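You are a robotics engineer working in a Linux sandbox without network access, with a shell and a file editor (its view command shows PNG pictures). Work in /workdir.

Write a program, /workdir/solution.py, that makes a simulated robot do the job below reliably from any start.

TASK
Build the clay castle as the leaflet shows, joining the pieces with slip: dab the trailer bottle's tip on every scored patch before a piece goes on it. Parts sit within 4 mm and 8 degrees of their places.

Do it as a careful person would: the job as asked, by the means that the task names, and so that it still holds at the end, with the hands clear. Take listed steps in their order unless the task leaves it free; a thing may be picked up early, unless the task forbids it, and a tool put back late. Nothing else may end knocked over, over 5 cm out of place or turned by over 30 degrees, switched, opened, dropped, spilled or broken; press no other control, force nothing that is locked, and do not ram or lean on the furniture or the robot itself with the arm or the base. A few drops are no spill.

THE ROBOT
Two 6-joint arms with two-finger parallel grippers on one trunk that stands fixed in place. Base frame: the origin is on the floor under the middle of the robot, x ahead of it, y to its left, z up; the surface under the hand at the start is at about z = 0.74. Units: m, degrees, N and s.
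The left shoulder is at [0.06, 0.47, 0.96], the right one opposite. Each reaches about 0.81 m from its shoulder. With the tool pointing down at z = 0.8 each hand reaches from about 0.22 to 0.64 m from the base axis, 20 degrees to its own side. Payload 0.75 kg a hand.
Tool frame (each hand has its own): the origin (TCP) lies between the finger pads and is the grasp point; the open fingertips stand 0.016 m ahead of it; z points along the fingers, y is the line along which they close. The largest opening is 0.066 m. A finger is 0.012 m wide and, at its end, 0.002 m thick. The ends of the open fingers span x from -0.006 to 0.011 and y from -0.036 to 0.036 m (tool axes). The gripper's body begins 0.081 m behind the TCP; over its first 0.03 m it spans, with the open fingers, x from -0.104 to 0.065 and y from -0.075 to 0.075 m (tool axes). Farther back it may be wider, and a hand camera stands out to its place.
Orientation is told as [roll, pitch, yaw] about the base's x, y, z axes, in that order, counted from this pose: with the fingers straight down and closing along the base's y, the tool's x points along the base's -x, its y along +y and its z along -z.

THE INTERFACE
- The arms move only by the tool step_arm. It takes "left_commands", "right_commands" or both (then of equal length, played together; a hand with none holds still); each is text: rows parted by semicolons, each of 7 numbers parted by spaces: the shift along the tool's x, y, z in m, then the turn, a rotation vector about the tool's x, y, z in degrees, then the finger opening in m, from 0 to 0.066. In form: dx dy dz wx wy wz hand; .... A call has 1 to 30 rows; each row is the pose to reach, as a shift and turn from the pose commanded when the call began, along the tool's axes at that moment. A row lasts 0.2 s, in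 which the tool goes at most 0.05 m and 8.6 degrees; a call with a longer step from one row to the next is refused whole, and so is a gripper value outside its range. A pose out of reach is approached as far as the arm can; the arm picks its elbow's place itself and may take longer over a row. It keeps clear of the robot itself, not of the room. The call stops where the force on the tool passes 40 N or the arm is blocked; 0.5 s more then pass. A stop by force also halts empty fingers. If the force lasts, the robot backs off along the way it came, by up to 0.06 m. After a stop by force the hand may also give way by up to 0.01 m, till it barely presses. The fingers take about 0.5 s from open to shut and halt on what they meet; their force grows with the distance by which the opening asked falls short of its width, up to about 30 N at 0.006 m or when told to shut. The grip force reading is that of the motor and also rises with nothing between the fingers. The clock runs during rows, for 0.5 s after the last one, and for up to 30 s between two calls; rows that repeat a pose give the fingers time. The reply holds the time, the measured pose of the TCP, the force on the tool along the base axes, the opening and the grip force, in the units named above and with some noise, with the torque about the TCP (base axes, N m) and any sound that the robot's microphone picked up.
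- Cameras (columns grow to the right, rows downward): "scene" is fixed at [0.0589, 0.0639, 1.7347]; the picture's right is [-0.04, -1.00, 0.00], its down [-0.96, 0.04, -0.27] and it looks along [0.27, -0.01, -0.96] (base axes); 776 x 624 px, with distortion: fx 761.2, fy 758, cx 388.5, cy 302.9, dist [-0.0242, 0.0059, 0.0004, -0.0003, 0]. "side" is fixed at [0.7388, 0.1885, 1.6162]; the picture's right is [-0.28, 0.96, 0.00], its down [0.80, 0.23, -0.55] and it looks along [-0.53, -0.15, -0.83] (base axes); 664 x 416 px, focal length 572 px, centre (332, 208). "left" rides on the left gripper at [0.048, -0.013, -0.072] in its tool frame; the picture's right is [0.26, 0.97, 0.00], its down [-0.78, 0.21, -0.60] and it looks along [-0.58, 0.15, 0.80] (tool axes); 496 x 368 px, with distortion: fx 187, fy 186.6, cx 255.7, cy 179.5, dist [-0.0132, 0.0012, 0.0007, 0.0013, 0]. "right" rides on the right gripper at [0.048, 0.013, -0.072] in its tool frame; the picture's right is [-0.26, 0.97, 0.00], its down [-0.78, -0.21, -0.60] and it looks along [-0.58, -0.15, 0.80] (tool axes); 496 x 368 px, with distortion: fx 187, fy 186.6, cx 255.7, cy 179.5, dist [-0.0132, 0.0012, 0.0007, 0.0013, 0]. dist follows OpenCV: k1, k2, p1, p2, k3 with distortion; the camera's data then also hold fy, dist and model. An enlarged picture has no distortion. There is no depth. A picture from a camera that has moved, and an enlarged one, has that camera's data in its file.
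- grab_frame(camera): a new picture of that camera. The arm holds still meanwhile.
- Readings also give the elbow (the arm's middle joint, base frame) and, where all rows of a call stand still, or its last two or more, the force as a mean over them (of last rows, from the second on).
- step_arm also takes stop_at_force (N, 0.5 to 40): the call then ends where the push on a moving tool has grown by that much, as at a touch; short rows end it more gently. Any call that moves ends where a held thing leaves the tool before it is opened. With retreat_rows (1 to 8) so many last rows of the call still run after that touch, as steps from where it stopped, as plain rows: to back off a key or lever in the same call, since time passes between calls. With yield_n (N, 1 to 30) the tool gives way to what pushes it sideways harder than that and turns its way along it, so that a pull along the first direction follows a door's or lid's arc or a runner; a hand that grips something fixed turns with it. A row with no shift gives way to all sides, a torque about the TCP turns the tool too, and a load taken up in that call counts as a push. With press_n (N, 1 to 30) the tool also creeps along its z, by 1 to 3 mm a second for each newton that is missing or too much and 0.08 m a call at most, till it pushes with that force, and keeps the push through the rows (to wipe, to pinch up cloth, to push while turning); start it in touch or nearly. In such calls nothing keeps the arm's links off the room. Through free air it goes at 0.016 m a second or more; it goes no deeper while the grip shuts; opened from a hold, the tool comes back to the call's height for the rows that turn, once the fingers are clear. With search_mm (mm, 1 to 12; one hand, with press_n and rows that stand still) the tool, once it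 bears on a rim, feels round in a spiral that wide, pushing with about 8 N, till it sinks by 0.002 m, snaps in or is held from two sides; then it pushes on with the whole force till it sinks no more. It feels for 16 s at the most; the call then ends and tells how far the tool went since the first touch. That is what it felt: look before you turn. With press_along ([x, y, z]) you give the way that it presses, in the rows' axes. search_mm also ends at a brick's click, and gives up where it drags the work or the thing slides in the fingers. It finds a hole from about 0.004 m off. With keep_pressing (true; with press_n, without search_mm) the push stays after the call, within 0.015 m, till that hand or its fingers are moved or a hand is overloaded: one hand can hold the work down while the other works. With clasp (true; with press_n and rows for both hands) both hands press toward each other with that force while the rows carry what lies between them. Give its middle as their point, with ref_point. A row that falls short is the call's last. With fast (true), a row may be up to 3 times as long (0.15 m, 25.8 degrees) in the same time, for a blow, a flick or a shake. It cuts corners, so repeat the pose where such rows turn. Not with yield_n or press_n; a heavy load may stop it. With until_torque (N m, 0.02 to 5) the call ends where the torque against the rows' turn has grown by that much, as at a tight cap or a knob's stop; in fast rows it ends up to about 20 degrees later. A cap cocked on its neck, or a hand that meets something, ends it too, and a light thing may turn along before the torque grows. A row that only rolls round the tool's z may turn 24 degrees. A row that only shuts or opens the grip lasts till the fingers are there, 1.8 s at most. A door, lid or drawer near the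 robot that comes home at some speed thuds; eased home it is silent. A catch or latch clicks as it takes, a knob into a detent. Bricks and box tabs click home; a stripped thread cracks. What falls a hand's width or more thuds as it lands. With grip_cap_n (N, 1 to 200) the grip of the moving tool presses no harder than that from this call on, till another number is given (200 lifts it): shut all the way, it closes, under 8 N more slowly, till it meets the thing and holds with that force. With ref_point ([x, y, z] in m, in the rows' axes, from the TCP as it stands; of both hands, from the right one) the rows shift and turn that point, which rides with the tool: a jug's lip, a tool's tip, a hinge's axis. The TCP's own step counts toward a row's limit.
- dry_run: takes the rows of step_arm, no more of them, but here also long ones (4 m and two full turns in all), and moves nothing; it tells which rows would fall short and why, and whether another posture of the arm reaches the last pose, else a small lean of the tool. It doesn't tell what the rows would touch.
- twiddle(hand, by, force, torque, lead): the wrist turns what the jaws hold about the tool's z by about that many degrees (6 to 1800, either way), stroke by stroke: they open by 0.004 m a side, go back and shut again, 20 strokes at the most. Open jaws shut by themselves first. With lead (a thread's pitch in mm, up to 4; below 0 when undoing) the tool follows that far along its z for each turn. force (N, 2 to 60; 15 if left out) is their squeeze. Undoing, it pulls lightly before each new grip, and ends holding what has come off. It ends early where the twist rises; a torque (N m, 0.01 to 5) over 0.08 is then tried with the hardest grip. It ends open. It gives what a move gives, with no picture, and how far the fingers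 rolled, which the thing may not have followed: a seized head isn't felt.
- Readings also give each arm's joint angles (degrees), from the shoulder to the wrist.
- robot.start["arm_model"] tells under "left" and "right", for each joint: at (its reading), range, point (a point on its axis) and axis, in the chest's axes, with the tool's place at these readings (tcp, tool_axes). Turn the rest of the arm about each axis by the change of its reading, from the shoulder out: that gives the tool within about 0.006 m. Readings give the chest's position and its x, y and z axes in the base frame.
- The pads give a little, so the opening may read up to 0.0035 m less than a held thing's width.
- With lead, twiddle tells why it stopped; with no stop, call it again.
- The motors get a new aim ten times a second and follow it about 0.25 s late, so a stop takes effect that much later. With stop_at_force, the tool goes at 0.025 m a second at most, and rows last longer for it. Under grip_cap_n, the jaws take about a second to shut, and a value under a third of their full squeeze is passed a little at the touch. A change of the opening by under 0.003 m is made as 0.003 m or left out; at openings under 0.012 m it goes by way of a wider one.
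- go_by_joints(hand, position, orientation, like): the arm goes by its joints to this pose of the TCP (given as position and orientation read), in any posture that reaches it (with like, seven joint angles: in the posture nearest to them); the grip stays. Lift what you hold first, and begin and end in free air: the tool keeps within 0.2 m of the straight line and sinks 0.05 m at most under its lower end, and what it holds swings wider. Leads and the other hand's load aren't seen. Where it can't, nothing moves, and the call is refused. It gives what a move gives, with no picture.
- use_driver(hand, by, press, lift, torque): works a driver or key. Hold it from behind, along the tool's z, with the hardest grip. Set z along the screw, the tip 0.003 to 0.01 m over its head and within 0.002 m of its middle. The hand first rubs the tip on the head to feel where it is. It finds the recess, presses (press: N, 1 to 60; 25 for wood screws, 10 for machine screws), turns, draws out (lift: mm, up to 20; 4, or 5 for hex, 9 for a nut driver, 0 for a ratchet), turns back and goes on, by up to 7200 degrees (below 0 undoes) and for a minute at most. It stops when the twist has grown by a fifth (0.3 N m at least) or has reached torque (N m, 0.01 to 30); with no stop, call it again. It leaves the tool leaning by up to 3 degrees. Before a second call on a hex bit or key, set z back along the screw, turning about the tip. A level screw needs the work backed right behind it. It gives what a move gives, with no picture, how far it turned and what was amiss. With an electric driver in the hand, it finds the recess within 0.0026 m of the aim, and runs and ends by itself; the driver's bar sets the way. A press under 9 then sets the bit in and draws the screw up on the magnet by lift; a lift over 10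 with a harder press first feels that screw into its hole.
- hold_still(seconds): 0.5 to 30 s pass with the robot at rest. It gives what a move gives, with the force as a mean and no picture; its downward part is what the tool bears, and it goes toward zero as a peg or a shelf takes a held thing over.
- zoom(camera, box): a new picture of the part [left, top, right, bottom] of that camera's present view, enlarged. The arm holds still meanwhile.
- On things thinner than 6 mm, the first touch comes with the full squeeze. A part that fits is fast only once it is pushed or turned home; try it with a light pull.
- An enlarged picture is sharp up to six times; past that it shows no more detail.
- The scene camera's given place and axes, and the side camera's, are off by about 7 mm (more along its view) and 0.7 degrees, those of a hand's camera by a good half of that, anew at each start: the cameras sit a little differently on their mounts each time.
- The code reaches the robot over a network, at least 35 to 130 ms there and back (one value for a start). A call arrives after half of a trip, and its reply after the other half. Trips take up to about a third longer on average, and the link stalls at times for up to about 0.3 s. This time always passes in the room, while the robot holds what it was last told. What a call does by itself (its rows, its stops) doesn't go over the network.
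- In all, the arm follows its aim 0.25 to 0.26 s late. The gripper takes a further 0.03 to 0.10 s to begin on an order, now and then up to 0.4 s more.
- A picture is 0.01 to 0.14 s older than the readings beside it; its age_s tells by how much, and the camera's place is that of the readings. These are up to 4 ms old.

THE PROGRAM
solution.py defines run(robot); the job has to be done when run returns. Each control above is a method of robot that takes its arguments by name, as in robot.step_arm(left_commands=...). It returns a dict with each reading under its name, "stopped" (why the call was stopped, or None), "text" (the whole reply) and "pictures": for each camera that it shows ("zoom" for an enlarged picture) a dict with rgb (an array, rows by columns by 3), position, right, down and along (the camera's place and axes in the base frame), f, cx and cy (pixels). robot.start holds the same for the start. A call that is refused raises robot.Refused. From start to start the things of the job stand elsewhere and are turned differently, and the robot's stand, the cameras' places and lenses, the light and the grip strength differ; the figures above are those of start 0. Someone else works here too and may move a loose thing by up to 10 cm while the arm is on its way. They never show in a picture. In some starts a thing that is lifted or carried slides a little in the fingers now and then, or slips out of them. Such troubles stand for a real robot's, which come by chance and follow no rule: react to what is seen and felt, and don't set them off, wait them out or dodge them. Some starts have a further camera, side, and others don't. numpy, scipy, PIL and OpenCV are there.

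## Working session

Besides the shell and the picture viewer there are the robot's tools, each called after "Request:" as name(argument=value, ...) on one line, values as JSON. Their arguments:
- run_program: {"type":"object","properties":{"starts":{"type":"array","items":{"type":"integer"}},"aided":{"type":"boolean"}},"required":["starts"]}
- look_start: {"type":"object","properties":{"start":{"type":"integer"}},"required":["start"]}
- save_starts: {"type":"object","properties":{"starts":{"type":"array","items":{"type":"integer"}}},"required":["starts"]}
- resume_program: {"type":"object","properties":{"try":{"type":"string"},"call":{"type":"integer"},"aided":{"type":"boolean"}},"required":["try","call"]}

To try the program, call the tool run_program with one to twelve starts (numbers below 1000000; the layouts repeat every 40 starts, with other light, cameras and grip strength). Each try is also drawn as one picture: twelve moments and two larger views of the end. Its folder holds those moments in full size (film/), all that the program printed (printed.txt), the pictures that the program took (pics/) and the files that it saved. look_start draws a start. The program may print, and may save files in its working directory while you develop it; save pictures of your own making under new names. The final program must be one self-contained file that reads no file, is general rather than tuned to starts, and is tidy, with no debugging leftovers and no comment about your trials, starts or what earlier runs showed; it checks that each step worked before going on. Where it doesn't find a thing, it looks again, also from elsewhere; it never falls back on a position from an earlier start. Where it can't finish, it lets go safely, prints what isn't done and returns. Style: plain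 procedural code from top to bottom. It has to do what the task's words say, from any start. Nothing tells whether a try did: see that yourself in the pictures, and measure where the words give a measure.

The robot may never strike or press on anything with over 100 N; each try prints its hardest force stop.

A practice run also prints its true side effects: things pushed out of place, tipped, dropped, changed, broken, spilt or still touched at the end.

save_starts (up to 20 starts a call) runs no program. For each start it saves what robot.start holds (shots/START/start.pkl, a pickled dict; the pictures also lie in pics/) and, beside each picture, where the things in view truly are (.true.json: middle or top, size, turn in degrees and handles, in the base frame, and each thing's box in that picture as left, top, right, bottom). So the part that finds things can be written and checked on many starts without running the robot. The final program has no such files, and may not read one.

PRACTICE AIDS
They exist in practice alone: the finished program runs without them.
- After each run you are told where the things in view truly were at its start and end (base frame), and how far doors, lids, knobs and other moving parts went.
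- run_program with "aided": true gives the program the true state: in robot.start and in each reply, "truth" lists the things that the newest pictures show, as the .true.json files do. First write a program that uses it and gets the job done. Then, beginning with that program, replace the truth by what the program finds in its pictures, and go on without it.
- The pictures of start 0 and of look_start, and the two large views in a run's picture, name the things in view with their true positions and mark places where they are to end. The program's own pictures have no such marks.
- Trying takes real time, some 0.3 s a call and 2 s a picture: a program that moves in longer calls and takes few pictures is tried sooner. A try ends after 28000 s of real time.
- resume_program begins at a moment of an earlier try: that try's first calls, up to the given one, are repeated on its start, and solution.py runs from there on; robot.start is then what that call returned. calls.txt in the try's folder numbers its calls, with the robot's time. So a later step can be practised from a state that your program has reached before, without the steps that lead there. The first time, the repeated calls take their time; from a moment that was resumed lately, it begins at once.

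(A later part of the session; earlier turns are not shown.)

```bash
cd /workdir; ls dev; wc -l dev/p*.py; cat build.sh; cat dev/ed.py; cat dev/p1*.py
```

```text
cams.pkl
data.py
dbg.py
dettest.py
e1.py
e10.py
e2.py
e3.py
e4.py
e5.py
e6.py
e7.py
e8.py
e9.py
ed.py
k0.py
lk.py
mock.py
moved.py
ov.py
p1_shapes.py
p2_vision.py
p3_survey.py
p4_arm.py
p5_identify.py
p6_travel.py
p7_look.py
p8_locate.py
p9_route.py
pa_build.py
plans.py
refine.py
rp.py
x1.py
x2.py
z_debug.py
   244 dev/p1_shapes.py
   258 dev/p2_vision.py
   247 dev/p3_survey.py
   181 dev/p4_arm.py
    82 dev/p5_identify.py
   112 dev/p6_travel.py
   191 dev/p7_look.py
   169 dev/p8_locate.py
   201 dev/p9_route.py
   445 dev/pa_build.py
    16 dev/plans.py
  2146 total
#!/bin/sh
# build.sh [dev part...] : concatenate the parts into solution.py
cd /workdir; cat dev/p[0-9a]_*.py "$@" > solution.py; python3 -m py_compile solution.py && wc -l solution.py
def edit(f,*pairs):
    s=open('/workdir/dev/'+f).read()
    for a,b in zip(pairs[::2],pairs[1::2]):
        assert s.count(a)==1,(f,a,s.count(a))
        s=s.replace(a,b)
    open('/workdir/dev/'+f,'w').write(s)
def between(f,a,b=None):
    s=open('/workdir/dev/'+f).read();i=s.index(a);return s[i:s.index(b,i) if b else None]
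"""Build the clay castle: find the pieces, dab slip on every scored patch, set each piece on it.

Every thing is a known solid whose edges are fitted to the pictures. The scene camera lays out
the table; the hand cameras correct the soft arms and guide each grip, dab and placing.
"""
import itertools
from types import SimpleNamespace as Record

import cv2
import numpy as np
from scipy.spatial import ConvexHull
from scipy.spatial.transform import Rotation

cv2.setNumThreads(1)
RNG = np.random.default_rng(0)
DEG = np.pi / 180
MM = 0.001
WORLD = Record()
UP = np.array([0.0, 0.0, 1.0])
TABLE_Z = 0.739
BOARD_Z = 0.748


class Trouble(Exception):
    """A step did not work as planned."""


# ---------------------------------------------------------------- poses

def pose(rotation=None, place=(0, 0, 0)):
    T = np.eye(4)
    if rotation is not None:
        T[:3, :3] = rotation
    T[:3, 3] = place
    return T


def inverse(T):
    return np.linalg.inv(T)


def apply(T, points):
    return np.asarray(points) @ T[:3, :3].T + T[:3, 3]


def shifted(T, shift):
    return pose(T[:3, :3], T[:3, 3] + shift)


def rot_x(a):
    return np.array([[1, 0, 0], [0, np.cos(a), -np.sin(a)], [0, np.sin(a), np.cos(a)]])


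def rot_y(a):
    return np.array([[np.cos(a), 0, np.sin(a)], [0, 1, 0], [-np.sin(a), 0, np.cos(a)]])


def rot_z(a):
    return np.array([[np.cos(a), -np.sin(a), 0], [np.sin(a), np.cos(a), 0], [0, 0, 1]])


def rot_about(vector):
    return cv2.Rodrigues(np.asarray(vector, float))[0]


def rot_vector(R):
    return Rotation.from_matrix(R).as_rotvec()


def rot_between(a, b):
    """The smallest turn that takes direction a to direction b."""
    axis = np.cross(a, b)
    return rot_about(axis / max(np.linalg.norm(axis), 1e-12) * np.arctan2(np.linalg.norm(axis), a @ b))


def twisted(T, twist, pivot):
    """T shifted by twist[:3] and turned by twist[3:] about the pivot."""
    R = rot_about(twist[3:])
    return pose(R @ T[:3, :3], R @ (T[:3, 3] - pivot) + pivot + twist[:3])


def twist_between(A, B):
    return np.r_[B[:3, 3] - A[:3, 3], rot_vector(B[:3, :3] @ A[:3, :3].T)]


def miss_of(T, goal):
    """How far a pose is from its goal: the distance and the angle."""
    twist = twist_between(goal, T)
    return np.linalg.norm(twist[:3]), np.linalg.norm(twist[3:])


def spread(shift_mm, turn_deg, axes=np.eye(3)):
    """Standard deviations of a twist along and about the given axes, as a 6 x 6 factor."""
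    A = np.zeros((6, 6))
    A[:3, :3] = axes * (np.asarray(shift_mm) * MM)
    A[3:, 3:] = axes * (np.asarray(turn_deg) * DEG)
    return A


def tilt_of(T):
    return np.arccos(np.clip(T[2, 2], -1, 1))


# ---------------------------------------------------------------- solids (sizes in mm, origin under the middle)

def convex(points_mm):
    """A convex part: its corners, face planes, edges with the two faces that meet there, and dots along these."""
    V = np.asarray(points_mm, float) * MM
    hull = ConvexHull(V)
    equations = hull.equations
    ends, faces = [], []
    for i, (triangle, neighbours) in enumerate(zip(hull.simplices, hull.neighbors)):
        for k, j in enumerate(neighbours):
            if j > i and equations[i, :3] @ equations[j, :3] < 0.9999:
                ends.append(V[np.delete(triangle, k)])
                faces.append(equations[[i, j]])
    faces = np.array(faces)
    planes = equations[np.unique(np.round(equations, 4) + 0.0, axis=0, return_index=True)[1]]
    middle = (V.min(0) + V.max(0)) / 2
    dots = [np.linspace(a, b, int(min(np.linalg.norm(b - a) / (7 * MM), 20)) + 2)[1:-1] for a, b in ends]
    return Record(corners=V, planes=planes, ends=np.array(ends), faces=faces, middle=middle, dots=np.vstack([V] + dots),
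                  sharp=(faces[:, 0, :3] * faces[:, 1, :3]).sum(1) < 0.8,
                  radius=np.linalg.norm(V - middle, axis=1).max())


def block(xs, ys, zs):
    return convex(list(itertools.product(xs, ys, zs)))


def lathed(profile, sides=24):
    angles = np.arange(sides) * 2 * np.pi / sides
    return convex([(r * np.cos(a), r * np.sin(a), z) for r, z in profile for a in angles])


def arch(x, half, foot, top):
    """The outline (x, z) of a round-topped opening."""
    bow = [(x + half * np.cos(a), top - half + half * np.sin(a)) for a in np.linspace(0, np.pi, 7)]
    return np.array([(x + half, foot)] + bow + [(x - half, foot)])


def solid(parts, openings=(), scored=(), turns=0):
    """openings pierce a wall; scored lists patches as (x, y, z, half x, half y); turns is the
    number of like positions in a full turn, 0 for a round thing."""
    ends, faces, sharp = [p.ends for p in parts], [p.faces for p in parts], [p.sharp for p in parts]
    for outline, side in itertools.product(openings, (-1, 1)):
        line = np.c_[outline[:, 0], np.full(len(outline), 4.8 * side), outline[:, 1]] * MM
        ends.append(np.stack([line, np.roll(line, 1, 0)], 1))
        faces.append(np.tile([0, side, 0, -4.8 * MM], (len(line), 2, 1)))
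        sharp.append(np.ones(len(line), bool))
    corners = np.vstack([p.corners for p in parts])
    pierced = np.arange(sum(len(e) for e in ends)) >= sum(len(p.ends) for p in parts)
    middle = (corners.min(0) + corners.max(0)) / 2
    return Record(parts=parts, ends=np.vstack(ends), faces=np.vstack(faces), sharp=np.concatenate(sharp),
                  corners=corners, pierced=pierced, middle=middle,
                  middles=np.array([p.middle for p in parts]), radii=np.array([p.radius for p in parts]),
                  radius=np.linalg.norm(corners - middle, axis=1).max(),
                  height=corners[:, 2].max(), openings=openings, turns=turns,
                  scored=np.array(scored, float).reshape(-1, 5) * MM)


def floor_plate():
    outline = [(sx * (79 + 15.6 * np.cos(a)), sy * (24.1 + 15.6 * np.sin(a)))
               for sx in (-1, 1) for sy in (-1, 1) for a in np.linspace(0, np.pi / 2, 5)]
    return convex([(x, y, z) for x, y in outline for z in (0, 9.2)])


def wall(half_length):
    return [block((-half_length, half_length), (-4.8, 4.8), (0, 54.8))]


def bottle(z):
    return [lathed([(16, z + 60), (19.2, z + 64.8), (19.2, z + 133.4), (16.1, z + 137.7)]),
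            lathed([(10, z + 54), (10, z + 60)], 16), lathed([(1.5, z), (4.8, z + 54)], 12)]


def finger(side):
    def level(z, xs, ys):
        return [(x, side * y, z) for x in xs for y in ys]

    waist = level(-28, (-17.4, 16.6), (4, 20.9))
    return [convex(level(16, (-2.4, 7.7), (0, 1.45)) + waist),
            convex(waist + level(-55, (-32, 28), (5, 26)) + level(-81, (-32, 28), (5, 26)))]


SHAPES = {
    "floor": solid([floor_plate(), block((-14.6, 14.6), (-52.5, -39), (0, 5))], turns=1,
                   scored=[(0, 22, 10, 41, 4), (-37, 0, 10, 4, 14), (37, 0, 10, 4, 14), (-27.7, -22, 10, 13.5, 4),
                           (27.7, -22, 10, 13.5, 4), (-68.3, 0, 10, 12, 12), (68.3, 0, 10, 12, 12)]),
    "window wall": solid(wall(41.7), [arch(-17, 6.4, 20, 41.8), arch(17, 6.4, 20, 41.8)], [(0, 0, 55, 39, 3.5)], 2),
    "gate wall": solid(wall(41.7), [arch(0, 12, 0, 36)], [(0, 0, 55, 39, 3.5)], 2),
    "short wall": solid(wall(15.7), [arch(0, 3.9, 19.5, 41.4)], turns=2),
    "roof": solid([block((-43.7, 43.7), (-28.8, 28.8), (0, 9.2))]
                  + [block((31 * sx, 43.4 * sx), (15.8 * sy, 28.4 * sy), (9.2, 18.3))
                     for sx in (-1, 1) for sy in (-1, 1)], scored=[(0, 0, 10, 12, 12)], turns=2),
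    "turret": solid([block((-14.7, 14.7), (-14.7, 14.7), (0, 27.8))], scored=[(0, 0, 28, 12, 12)], turns=4),
    "spire": solid([convex([(r * sx, r * sy, z) for r, z in ((18, 0), (18, 10), (0.6, 34))
                            for sx in (-1, 1) for sy in (-1, 1)])], turns=4),
    "tower": solid([lathed([(17.9, 0), (17.9, 69.5)])], scored=[(0, 0, 70, 11, 11)]),
    "cone": solid([lathed([(22.1, 0), (22.1, 9.4), (1.2, 40.6)])]),
    "bottle": solid(bottle(0)),
    "bottle but its tip": solid(bottle(0)[:2] + [lathed([(2.2, 11), (4.8, 54)], 12)]),
    "stand": solid([lathed([(32.2, 0), (24.6, 76.2)])]),
    "bottle in stand": solid([lathed([(32.2, 0), (24.6, 76.2)])] + bottle(12)[:1]),
    "leaflet": solid([convex([(x, y + d, z) for x in (-210, 210) for y, z in ((0, 0), (134, 265)) for d in (0, 4)])]),
    "platform": solid([block((-300, 180), (-800, 800), (600, 840))]),
    "table": solid([block((0, 1000), (-900, 900), (600, 739))]),
    "finger 1": solid(finger(1)),
    "finger -1": solid(finger(-1)),
    "palm": solid([block((-42, 42), (-80, 80), (-118, -76)), block((35, 73), (-33, 33), (-110, -64)),
                   block((-121, -30), (-29, 29), (-145, -88)), block((-40, 40), (-45, 45), (-250, -110))]),
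    "board": solid([block((-330, 330), (-117.4, 117.4), (0, 8))], turns=2),
}


def body(kind, T):
    return Record(kind=kind, shape=SHAPES[kind], T=T, flat=True, known=False, lost=False, sure=True, variants=[])


def middle_of(thing):
    return apply(thing.T, thing.shape.middle)


def inner_points(shape, count):
    """Points strewn through a solid, short of its outline."""
    shares = RNG.dirichlet(np.full(len(shape.corners), 1.5 / len(shape.corners)), count)
    return shape.middle + 0.7 * (shares @ shape.corners - shape.middle)


def among(thing, things):
    return any(thing is other for other in things)


def without(things, *left_out):
    return [t for t in things if not among(t, left_out)]


def likes_of(shape):
    """The turns about its own axis that leave a thing looking the same."""
    count = shape.turns or 24
    return np.array([pose(rot_z(2 * np.pi * k / count)) for k in range(count)])


PLATFORM = body("platform", np.eye(4))
TABLE = body("table", np.eye(4))
```

```bash
cd /workdir; cat dev/p2*.py dev/p3*.py
```

```text
# ---------------------------------------------------------------- pictures

def make_view(rgb, T, f, cx, cy):
    """An undistorted picture with its camera (T: right, down, along, place) and what rides with that camera."""
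    return Record(rgb=rgb, T=T, f=f, centre=np.array([cx, cy]), size=np.array(rgb.shape[1::-1]),
                  channels=None, maps={}, riders=[])


def view_of(picture):
    rgb = picture["rgb"]
    f, cx, cy = picture["f"], picture["cx"], picture["cy"]
    if picture.get("dist") is not None:
        lens = np.array([[f, 0, cx], [0, picture.get("fy", f), cy], [0, 0, 1]])
        ideal = np.array([[f, 0, cx], [0, f, cy], [0, 0, 1]])
        grid = cv2.initUndistortRectifyMap(lens, np.asarray(picture["dist"], float), None, ideal,
                                           rgb.shape[1::-1], cv2.CV_32FC1)
        rgb = cv2.remap(rgb, *grid, cv2.INTER_CUBIC, borderMode=cv2.BORDER_REPLICATE)
    axes = Rotation.from_matrix(np.c_[picture["right"], picture["down"], picture["along"]]).as_matrix()
    return make_view(rgb, pose(axes, picture["position"]), f, cx - 0.5, cy - 0.5)


def project(view, points):
    local = (np.asarray(points) - view.T[:3, 3]) @ view.T[:3, :3]
    return view.f * local[..., :2] / np.maximum(local[..., 2:], 1e-3) + view.centre


def onto_level(view, pixels, z):
    """Where the rays through these pixels meet the level z."""
    flat = (np.asarray(pixels, float) - view.centre) / view.f
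    rays = np.concatenate([flat, np.ones_like(flat[..., :1])], -1) @ view.T[:3, :3].T
    return view.T[:3, 3] + rays * ((z - view.T[2, 3]) / rays[..., 2:])


def cropped(view, point, radius, pixel):
    """The part of a view within radius of a point, resampled to pixels of that size there."""
    depth = (point - view.T[:3, 3]) @ view.T[:3, 2]
    scale = depth / pixel / view.f
    half = int(radius / pixel)
    offset = half - scale * project(view, point)
    reach = int(half / scale) + 4
    x0, y0 = np.clip(project(view, point).astype(int) - reach, 0, view.size - 1)
    part = view.rgb[y0:y0 + 2 * reach, x0:x0 + 2 * reach]
    if scale < 0.8:
        part = cv2.GaussianBlur(part, (0, 0), 0.35 / scale)
    warp = np.c_[np.eye(2) * scale, offset + scale * np.array([x0, y0])]
    rgb = cv2.warpAffine(part, warp, (2 * half, 2 * half), borderMode=cv2.BORDER_REPLICATE)
    return make_view(rgb, view.T, view.f * scale, *(view.centre * scale + offset))


def channels(view):
    """Brightness (thin dark score lines closed over) and two colour ratios, all logarithmic."""
    if view.channels is None:
        light = np.log(view.rgb.astype(np.float32) + 10)
        red, green, blue = light.transpose(2, 0, 1)
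        bright = cv2.morphologyEx((red + green + blue) / 3, cv2.MORPH_CLOSE, np.ones((3, 3), np.uint8))
        view.channels = np.dstack([cv2.GaussianBlur(bright, (0, 0), 0.6),
                                   cv2.GaussianBlur(3.0 * (green - red), (0, 0), 0.9),
                                   cv2.GaussianBlur(1.5 * (blue - green), (0, 0), 0.9)])
    return view.channels


def clay_tint(colours, clay):
    """How well colours agree with that of the clay, lit or in the warm shade of the board (0 to 1)."""
    hue, blue = np.moveaxis((colours - clay)[..., 1:], -1, 0)
    return np.clip((0.2 - np.abs(hue - blue)) / 0.1, 0, 1) * np.clip((0.2 - blue) / 0.08, 0, 1)


def edge_maps(view, blur):
    """For eight directions of the normal, how surely an edge passes near each pixel (0 to 1)."""
    if 0 not in view.maps:
        gx = cv2.Sobel(channels(view), -1, 1, 0, scale=1 / 8)
        gy = cv2.Sobel(channels(view), -1, 0, 1, scale=1 / 8)
        a, b, total = (cv2.GaussianBlur(m.sum(2), (0, 0), 0.8) for m in (gx * gx - gy * gy, 2 * gx * gy,
                                                                       gx * gx + gy * gy))
        noise = 0.03 ** 2 + cv2.GaussianBlur(total, (0, 0), 3.0)
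        view.maps[0] = [np.maximum(a * np.float32(np.cos(t)) + b * np.float32(np.sin(t)) - 0.5 * total, 0)
                        * 2 / (total + 0.6 * noise) for t in np.arange(8) * np.pi / 4]
    if blur not in view.maps:
        disc = cv2.getStructuringElement(cv2.MORPH_ELLIPSE, (2 * int(blur / 2) + 1,) * 2)
        maps = np.array([cv2.GaussianBlur(cv2.dilate(m, disc), (0, 0), blur / 2) for m in view.maps[0]])
        maps[:, [0, -1]] = maps[:, :, [0, -1]] = 0.1
        view.maps[blur] = maps
    return view.maps[blur]


def look_up(maps, layer, x, y):
    height, width = maps.shape[1:]
    x = np.clip(x + 0.5, 0, width - 1).astype(np.int32)
    y = np.clip(y + 0.5, 0, height - 1).astype(np.int32)
    return maps.ravel()[(layer * height + y) * width + x]


# ---------------------------------------------------------------- fitting solids to pictures

def hidden(eye, points, things, margin=-0.3 * MM):
    """Which points lie behind or in these things, grown by the margin."""
    result = np.zeros(len(points), bool)
    for thing in things:
        back = inverse(thing.T)
        start, local = apply(back, eye), apply(back, points)
        rays = local - start
        lengths = (rays * rays).sum(1)
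        for part in thing.shape.parts:
            along = np.clip(rays @ (part.middle - start) / lengths, 0, 1)
            miss = start + along[:, None] * rays - part.middle
            near = np.flatnonzero((miss * miss).sum(1) < (part.radius + abs(margin)) ** 2)
            if len(near):
                at_eye = part.planes[:, :3] @ start + part.planes[:, 3] - margin
                slope = rays[near] @ part.planes[:, :3].T + 1e-12
                cut = -at_eye / slope
                enter = np.where(slope < 0, cut, 0).max(1)
                leave = np.where(slope > 0, cut, 1).min(1)
                result[near[np.maximum(enter, 0) < np.minimum(leave, 1)]] = True
    return result


def edge_points(view, thing, step, others=(), screens=(), plain=False):
    """Points about step pixels apart on the thing's visible edges, with the edges' normals in the picture.

    plain leaves out the openings and takes nothing as hidden but what faces away."""
    shape, eye = thing.shape, view.T[:3, 3]
    facing = shape.faces @ np.r_[apply(inverse(thing.T), eye), 1] > 0
    drawn = (facing[:, 0] != facing[:, 1]) | (facing[:, 0] & shape.sharp)
    ends = apply(thing.T, shape.ends[drawn & ~(shape.pierced & (plain or not thing.known))])
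    depth = np.maximum((ends.mean(1) - eye) @ view.T[:3, 2], 0.04)
    sight = ends.mean(1) - eye
    across = np.cross(ends[:, 1] - ends[:, 0], sight / np.linalg.norm(sight, axis=1)[:, None])
    run = np.r_[0, np.cumsum(np.minimum(np.linalg.norm(across, axis=1) * view.f / depth, 2000))]
    marks = np.arange(step / 2, run[-1], step)
    edge = np.searchsorted(run, marks) - 1
    tangents = ends[edge, 1] - ends[edge, 0]
    points = ends[edge, 0] + tangents * ((marks - run[edge]) / np.diff(run)[edge])[:, None]
    pixels = project(view, points)
    keep = ((pixels > 4) & (pixels < view.size - 5)).all(1) & ((points - eye) @ view.T[:3, 2] > 0.02)
    if not plain:
        keep[keep] = ~hidden(eye, points[keep], [thing] + [t for t in others if t is not thing])
        keep[keep] = ~hidden(eye, points[keep], screens, 1.2 * MM)
    points, pixels = points[keep], pixels[keep]
    way = project(view, points + 1e-3 * tangents[keep]) - pixels
    normals = way[:, ::-1] * [1, -1] / np.maximum(np.linalg.norm(way, axis=1), 1e-12)[:, None]
    return points, pixels, normals


def direction_layer(normals):
    return np.round(np.arctan2(normals[:, 1], normals[:, 0]) * 8 / np.pi).astype(np.int32) % 8


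def pixel_flow(view, points, pivot):
    """How the points' pixels move with a twist about the pivot (n x 2 x 6)."""
    local = (points - view.T[:3, 3]) @ view.T[:3, :3]
    rows = view.T[:3, :2].T - (local[:, :2] / local[:, 2:])[:, :, None] * view.T[:3, 2]
    rows *= (view.f / local[:, 2])[:, None, None]
    return np.concatenate([rows, np.cross((points - pivot)[:, None], rows)], 2)


def search(view, pixels, normals, flow):
    """Random search for the deviation (in standard deviations) that puts most points on edges."""
    flow = flow.astype(np.float32)
    layer = direction_layer(normals)
    gains, axes = np.linalg.eigh(np.einsum("nik,nil->kl", flow, flow) / len(flow))
    gains = np.sqrt(np.maximum(gains, 1e-9))
    cells = np.prod(np.maximum(gains / 1.2, 1))
    trials = RNG.standard_normal((int(np.clip(60 * cells, 300, 5000)), flow.shape[2])) * 1.3
    trials[0] = 0
    for blur, jitter in ((4, 3.0), (4, 1.5), (2, 0.9), (2, 0.5), (1, 0)):
        if blur > 2 and gains.max() < 1.5:
            continue
        z = trials.astype(np.float32)
        score = look_up(edge_maps(view, blur), layer, pixels[:, 0] + z @ flow[:, 0].T,
                        pixels[:, 1] + z @ flow[:, 1].T).mean(1) - 0.004 * (z * z).sum(1)
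        best = trials[np.argsort(-score)[:25]]
        steps = RNG.standard_normal((400, len(gains))) * np.minimum(jitter / gains, 0.6) @ axes.T
        trials = np.vstack([best, np.repeat(best, 16, 0) + steps])
    return best[0]


def nearest_edges(view, pixels, normals, reach):
    """For each point the offset along its normal to the likeliest edge, and how clear that edge is."""
    offsets = np.arange(-reach - 1.5, reach + 1.6, 0.5, dtype=np.float32)
    line = (pixels[:, None] + offsets[:, None] * normals[:, None]).astype(np.float32)
    side = (normals[:, None, ::-1] * [1.3, -1.3]).astype(np.float32)
    profile = sum(cv2.remap(channels(view), line + k * side, None, cv2.INTER_LINEAR,
                            borderMode=cv2.BORDER_REPLICATE) for k in (-1, 0, 1)) / 3
    slope = np.linalg.norm(profile[:, 2:] - profile[:, :-2], axis=2)
    left, mid, right = slope[:, :-2], slope[:, 1:-1], slope[:, 2:]
    clear = mid ** 2 / (mid ** 2 + 0.035 ** 2) * ((mid >= left) & (mid > right))
    liking = clear * np.sqrt(mid / (slope.max(1, keepdims=True) + 1e-6))
    pick = np.arange(len(pixels)), (liking * np.exp(-0.5 * (offsets[2:-2] / (0.7 * reach)) ** 2)).argmax(1)
    bend = np.minimum(left[pick] - 2 * mid[pick] + right[pick], -1e-6)
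    return offsets[2:-2][pick[1]] + np.clip(0.25 * (left[pick] - right[pick]) / bend, -0.3, 0.3), clear[pick]


def freedom(things, factor, pivot=None):
    """Things that may be off together by a twist with this spread; things=None stands for the camera."""
    return Record(things=things, factor=factor, z=np.zeros(factor.shape[1]),
                  pivot=middle_of(things[0]) if pivot is None else pivot, covariance=None)


def fit(view, things, freedoms, screens=(), others=(), step=4.0, wide=True):
    """Move the camera and things within their freedoms till the things' edges lie on the picture's.

    screens and others only hide. Each thing gets seen (number of visible edge points) and
    match (the share of them that lie on an edge); each freedom gets its remaining covariance."""
    solids = list(things) + list(others)
    screens = list(screens) + without(view.riders, *things)
    movers = [[view] + view.riders if f.things is None else f.things for f in freedoms]
    origins = [[t.T for t in group] for group in movers]
    spans = np.cumsum([0] + [len(f.z) for f in freedoms])

    def place():
        for f, group, origin in zip(freedoms, movers, origins):
            for thing, T in zip(group, origin):
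                thing.T = twisted(T, f.factor @ f.z, f.pivot)

    def gather(chosen):
        found = [edge_points(view, t, step, solids, screens) for t in chosen]
        owner = np.concatenate([np.full(len(p[0]), i) for i, p in enumerate(found)])
        return owner, *(np.vstack(a) for a in zip(*found))

    def flow_of(f, chosen, owner, points):
        moved = [f.things is None or among(t, f.things) for t in chosen]
        sign = -1.0 if f.things is None else 1.0
        return sign * np.array(moved)[owner, None, None] * (pixel_flow(view, points, f.pivot) @ f.factor)

    for f in freedoms if wide else ():
        chosen = things if f.things is None else f.things
        owner, points, pixels, normals = gather(chosen)
        if len(points) >= 12:
            some = RNG.permutation(len(points))[:300]
            f.z = search(view, pixels[some], normals[some], flow_of(f, chosen, owner[some], points[some]))
            place()
    information = np.eye(spans[-1])
    for reach in (3.0, 2.5, 2.0, 1.5):
        owner, points, pixels, normals = gather(things)
        counts = np.bincount(owner, minlength=len(things))
        on_edge = np.zeros(len(points))
        if len(points) < 8:
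            break
        offset, clear = nearest_edges(view, pixels, normals, reach)
        J = np.einsum("ni,nik->nk", normals, np.concatenate([flow_of(f, things, owner, points) for f in freedoms], 2))
        z, change = np.concatenate([f.z for f in freedoms]), np.zeros(spans[-1])
        trust = clear / 0.7 ** 2 / np.sqrt(1 + counts[owner] / 30)
        for _ in range(4):
            weight = trust / (1 + ((offset - J @ change) / (0.4 * reach)) ** 2) ** 2
            information = np.eye(len(z)) + J.T @ (J * weight[:, None])
            change = np.linalg.solve(information, J.T @ (weight * offset) - z)
        for f, a, b in zip(freedoms, spans, spans[1:]):
            f.z = (z + change)[a:b]
        place()
        on_edge = (np.abs(offset - J @ change) < 1.0) * np.minimum(clear / 0.6, 1)
    covariance = np.linalg.inv(information)
    for f, a, b in zip(freedoms, spans, spans[1:]):
        f.covariance = f.factor @ covariance[a:b, a:b] @ f.factor.T
    for i, thing in enumerate(things):
        thing.seen, thing.match = counts[i], on_edge[owner == i].sum() / max(counts[i], 1)
    return on_edge.mean() if len(on_edge) else 0.0


# ---------------------------------------------------------------- the table as the scene camera shows it

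FINE, COARSE = 0.6 * MM, 1.2 * MM


def plan_view(eye, low, high, pixel):
    """An empty view from the eye straight down on the rectangle low..high of the board's level."""
    size = np.round((high - low)[::-1] / pixel).astype(int)
    centre = (high - eye[:2])[::-1] / pixel
    return make_view(np.zeros((size[1], size[0], 3), np.uint8), pose([[0, -1, 0], [-1, 0, 0], [0, 0, -1]], eye),
                     (eye[2] - BOARD_Z) / pixel, *centre)


def lens_of(view):
    return np.array([[view.f, 0, view.centre[0]], [0, view.f, view.centre[1]], [0, 0, 1]])


def paint(target, source, like=None):
    """Draw a view into another from the same place; with like, at that picture's exposure."""
    warp = lens_of(target) @ target.T[:3, :3].T @ source.T[:3, :3] @ np.linalg.inv(lens_of(source))
    size = tuple(int(n) for n in target.size)
    rgb = cv2.warpPerspective(source.rgb, warp, size, borderMode=cv2.BORDER_REPLICATE)
    if like is None:
        target.rgb = rgb
        return
    inside = cv2.warpPerspective(np.full(source.rgb.shape[:2], 255, np.uint8), warp, size) == 255
    x, y, width, height = cv2.boundingRect(inside.astype(np.uint8))
    if width:
        part = np.s_[y:y + height, x:x + width]
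        mask = inside[part][..., None]
        wanted, got = (cv2.blur(((image[part] + 1.0) * mask).astype(np.float32), (41, 41)) for image in (like, rgb))
        np.copyto(target.rgb[part], np.clip(rgb[part] * wanted / np.maximum(got, 1e-3), 0, 255), "unsafe", mask)


def find_board(picture):
    """The board's pose, from its outline in the whole scene picture."""
    view = plan_view(picture.T[:3, 3], np.array([0.0, -0.85]), np.array([0.85, 0.75]), 2.5 * MM)
    paint(view, picture)
    maps, best = edge_maps(view, 2), (0, None)
    for yaw in np.arange(-105, -74.9, 1.0) * DEG:
        board = body("board", pose(rot_z(yaw), (0.4, 0, TABLE_Z)))
        _, pixels, normals = edge_points(view, board, 8)
        places = np.array([(x, y, TABLE_Z) for x in np.arange(0.25, 0.6, 0.004) for y in np.arange(-0.3, 0.2, 0.004)])
        shifts = (project(view, places) - project(view, board.T[:3, 3])).astype(np.float32)
        score = look_up(maps, direction_layer(normals), pixels[:, 0] + shifts[:, :1], pixels[:, 1] + shifts[:, 1:])
        ends = np.abs(normals[:, 0]) > 0.7
        far = ~ends & (pixels[:, 1] < pixels[:, 1].mean())
        score = score[:, ends].mean(1) + 0.8 * score[:, far].mean(1) + 0.4 * score[:, ~ends & ~far].mean(1)
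        best = max(best, (score.max(), pose(rot_z(yaw), places[score.argmax()])), key=lambda b: b[0])
    return body("board", best[1])


def tile_boxes(picture, points):
    """Boxes, each a third of the picture wide and high, that cover these points."""
    size = picture.size // 3
    pixels = project(picture, points)
    pixels = pixels[((pixels > 0) & (pixels < picture.size)).all(1)]
    boxes = []
    while len(pixels):
        left = pixels[:, 0].min()
        top = pixels[pixels[:, 0] < left + size[0] - 16, 1].min()
        corner = np.clip(np.array([left, top], int) - 8, 0, picture.size - size)
        boxes.append([int(n) for n in (*corner, *(corner + size))])
        pixels = pixels[~((pixels >= corner) & (pixels <= corner + size)).all(1)]
    return boxes


def silhouette(view, things):
    mask = np.zeros(view.size[::-1], np.uint8)
    for thing in things:
        for part in thing.shape.parts:
            hull = cv2.convexHull(np.round(8 * project(view, apply(thing.T, part.corners))).astype(np.int32))
            cv2.fillConvexPoly(mask, hull, 1, shift=3)
    return mask


def grown(mask, pixels):
    return cv2.dilate(mask, cv2.getStructuringElement(cv2.MORPH_ELLIPSE, (2 * pixels + 1,) * 2))


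def clay_map(view, board):
    """How much each pixel of a plan view has the colour of lit clay (0 to 1); the floor is the sample."""
    colours = cv2.GaussianBlur(channels(view), (0, 0), 1.0)
    on_board = colours[silhouette(view, [board]) > 0]
    clay = np.median(on_board[on_board[:, 1] > np.percentile(on_board[:, 1], 94)], 0)
    return clay_tint(colours, clay) * np.clip((colours[..., 1] - clay[1] + 0.34) / 0.24, 0, 1)


def off_board(board, point):
    """How far a point lies outside the board's outline (below 0: inside)."""
    return (np.abs(apply(inverse(board.T), point)[:2]) - board.shape.corners.max(0)[:2]).max()


def resting(kind, R, view, pixel, board):
    """The thing turned by R with its middle at this pixel and its lowest corner on the ground."""
    shape = SHAPES[kind]
    drop = -((shape.corners - shape.middle) @ R[2]).min()
    z = drop + (BOARD_Z if off_board(board, onto_level(view, pixel, BOARD_Z + drop)) < 0 else TABLE_Z)
    return body(kind, pose(R, onto_level(view, pixel, z) - R @ shape.middle))


def lying_faces(kind):
    """The turns from upright that lay a thing flat in another way."""
    side, end, over = rot_x(90 * DEG), rot_y(90 * DEG), rot_x(180 * DEG)
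    if "wall" in kind:
        return [side, end]
    return {"tower": [side], "bottle": [side], "roof": [over, side], "cone": [rot_x(124 * DEG)],
            "spire": [rot_x(126 * DEG)]}.get(kind, [])


def attitudes(kind, how):
    """Turns that cover the ways a thing can be "upright", "lying" flat or "leaning"."""
    shape = SHAPES[kind]
    if how == "upright":
        count = int(2 * np.pi * max(shape.radius, 0.03) / (5 * MM) / shape.turns) if shape.turns else 1
        return [rot_z(2 * np.pi * k / count / max(shape.turns, 1)) for k in range(count)]
    box = kind not in ("roof", "spire", "cone", "bottle")
    if how == "lying":
        return [rot_z(yaw * DEG) @ R for R in lying_faces(kind) for yaw in range(0, 180 if box else 360, 9)]
    tilts = np.arange(15, 46 if kind == "turret" else 91 if box else 181, 15)
    rolls = {0: [0], 2: [0, 25, 65, 90, 115, 155], 4: [0, 30, 60]}[shape.turns]
    return [rot_z(yaw * DEG) @ rot_x(tilt * DEG) @ rot_z(roll * DEG) for tilt in tilts for roll in rolls
            for yaw in range(0, 180 if box and tilt == 90 else 360, 12)]


def seat_spread(thing, shift_mm, turn_deg):
    """How a thing can be off: along its support if it stands flat, else in any way."""
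    if thing.flat:
        return spread([shift_mm, shift_mm, 0.15], [0.15, 0.15, turn_deg])
    return spread([shift_mm] * 3, [turn_deg] * 3)


def candidates(survey, kind, seed, how):
    """The best fitting poses of one kind of thing near a pixel of the coarse plan."""
    coarse, shape = survey.coarse, SHAPES[kind]
    reach = int(0.7 * shape.radius / COARSE) + 4
    step = 1 if how == "upright" and reach < 40 else 2
    shifts = np.mgrid[-reach:reach + 1:step, -reach:reach + 1:step].reshape(2, -1).T.astype(np.float32)
    shifts = shifts[np.hypot(*shifts.T) <= reach]
    maps, rough, inner = edge_maps(coarse, 2), [], inner_points(shape, 24)
    for R in attitudes(kind, how):
        thing = resting(kind, R, coarse, seed, survey.board)
        _, pixels, normals = edge_points(coarse, thing, max(4, 0.12 * shape.radius / COARSE), plain=True)
        if len(pixels) > 8:
            inside = project(coarse, apply(thing.T, inner)).astype(np.float32)
            score = look_up(maps, direction_layer(normals), pixels[:, 0] + shifts[:, :1],
                            pixels[:, 1] + shifts[:, 1:]).mean(1)
            if "stand" not in kind:
                score += 0.4 * look_up(survey.clay[None], 0, inside[:, 0] + shifts[:, :1],
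                                       inside[:, 1] + shifts[:, 1:]).mean(1)
            for _ in range(1 if how == "leaning" else 2):
                rough.append((score.max(), R, seed + shifts[score.argmax()]))
                score[np.hypot(*(shifts - shifts[score.argmax()]).T) < 4] = 0
    found = []
    for _, R, pixel in sorted(rough, key=lambda r: -r[0])[:12 if how == "leaning" else 4]:
        thing = resting(kind, R, coarse, pixel, survey.board)
        thing.flat = how != "leaning"
        judge(survey, thing, seat_spread(thing, 2.0, 6.0))
        found.append(thing)
    return found


def judge(survey, thing, factor):
    """Fit a thing to the fine plan; score it by its edges and by how well it covers a clay-coloured area."""
    view = cropped(survey.fine, middle_of(thing), thing.shape.radius + 0.02, FINE)
    fit(view, [thing], [freedom([thing], factor)], [PLATFORM], survey.things, step=3)
    mask = silhouette(survey.coarse, [thing])
    x, y, width, height = cv2.boundingRect(mask)
    part = np.s_[max(y - 12, 0):y + height + 12, max(x - 12, 0):x + width + 12]
    mask, clay, rest = mask[part], survey.clay[part], survey.explained[part] == 0
    covered = clay[mask > 0].sum()
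    beside = clay[(grown(mask, 8) > grown(mask, 1)) & rest].sum()
    colour = 0.4 * covered / max(mask.sum(), 1) + 0.3 * covered / max(covered + 2 * beside, 1)
    on_table = apply(inverse(survey.board.T), middle_of(thing))[1] > -0.125
    thing.score = on_table * (thing.match * thing.seen / (thing.seen + 8) + (0.6 if "stand" in thing.kind else colour))


def prepare_survey(fine, board, leaflet):
    small = cv2.resize(fine.rgb[:fine.size[1] // 2 * 2, :fine.size[0] // 2 * 2], None, fx=0.5, fy=0.5,
                       interpolation=cv2.INTER_AREA)
    coarse = make_view(small, fine.T, fine.f / 2, *((fine.centre - 0.5) / 2))
    worked = body("board", board.T)
    worked.shape = solid([block((-520, 420), (-145, 225), (0, 9))])
    barred = grown(silhouette(coarse, [leaflet]), 2) | (1 - silhouette(coarse, [worked]))
    return Record(fine=fine, coarse=coarse, board=board, clay=clay_map(coarse, board), barred=barred,
                  explained=barred, things=[])


def accept(survey, thing):
    survey.things.append(thing)
    survey.explained = survey.explained | grown(silhouette(survey.coarse, [thing]), 2)


def seeds_of(survey):
    """Pixels in the clay-coloured areas that no thing explains yet, each with the size of its area."""
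    mask = ((survey.clay > 0.5) & (survey.explained == 0)).astype(np.uint8)
    count, labels, stats, middles = cv2.connectedComponentsWithStats(cv2.morphologyEx(
        cv2.morphologyEx(mask, cv2.MORPH_CLOSE, np.ones((3, 3), np.uint8)), cv2.MORPH_OPEN, np.ones((4, 4), np.uint8)))
    seeds = []
    for label in range(1, count):
        area = stats[label, cv2.CC_STAT_AREA] * COARSE ** 2
        if area > 1.6e-4:
            seeds.append((middles[label], area))
            depth = cv2.distanceTransform((labels == label).astype(np.uint8), cv2.DIST_L2, 3)
            for _ in range(min(int(area / 12e-4), 4)):
                cv2.circle(depth, tuple(int(n) for n in seeds[-1][0]), int(max(depth.max(), 0.022 / COARSE)), 0, -1)
                if depth.max() > 3:
                    seeds.append((np.array(cv2.minMaxLoc(depth)[3], float), area))
    return seeds


def likelihood(survey, thing, how):
    """Things mostly stand on the board, seldom lie far from it, and hardly where a close look found nothing."""
    outside = off_board(survey.board, middle_of(thing))
    inland = outside < -0.025
    refuted = sum(np.linalg.norm(point - middle_of(thing)) < 0.03 for point in WORLD.refuted)
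    return (0.1 * (how == "upright" and inland) - (how == "leaning") * (0.05 + 0.15 * inland)
            - 3 * max(outside - 0.05, 0) - 0.1 * refuted)


def detect(survey, missing, seeds=None):
    """Look for the missing kinds: first for clear cases that stand, then in any attitude. Gives the things found."""
    found, missing, tried = [], list(missing), {}
    for ways, enough in ((["upright"], 1.15), (["upright", "lying"], 1.1), (["upright", "lying", "leaning"], 1.1),
                         (["upright", "lying", "leaning"], 0.85)):
        pool = []
        for (seed, area), kind, how in itertools.product(seeds or seeds_of(survey), sorted(set(missing)), ways):
            if area > 0.2 * SHAPES[kind].radius ** 2 and (how == "upright" or "stand" not in kind and kind != "floor"):
                key = (*seed.astype(int) // 3, kind, how)
                if key not in tried:
                    tried[key] = candidates(survey, kind, seed, how)
                    for thing in tried[key]:
                        thing.score += likelihood(survey, thing, how)
                pool += tried[key]
        for thing in sorted(pool, key=lambda t: -t.score - 3 * t.shape.radius):
            mask = silhouette(survey.coarse, [thing]) > 0
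            taken = (survey.explained > survey.barred)[mask].mean() if mask.any() else 1
            unsure = off_board(survey.board, middle_of(thing)) > -0.015 and "leaning" not in ways
            if thing.kind in missing and thing.score > enough + 0.3 * unsure and taken < 0.45:
                accept(survey, thing)
                missing.remove(thing.kind)
                found.append(thing)
                thing.rivals = [t.T for t in sorted(pool, key=lambda t: -t.score) if t.kind == thing.kind
                                and np.linalg.norm(middle_of(t) - middle_of(thing)) < 0.02][:6]
    return found
```

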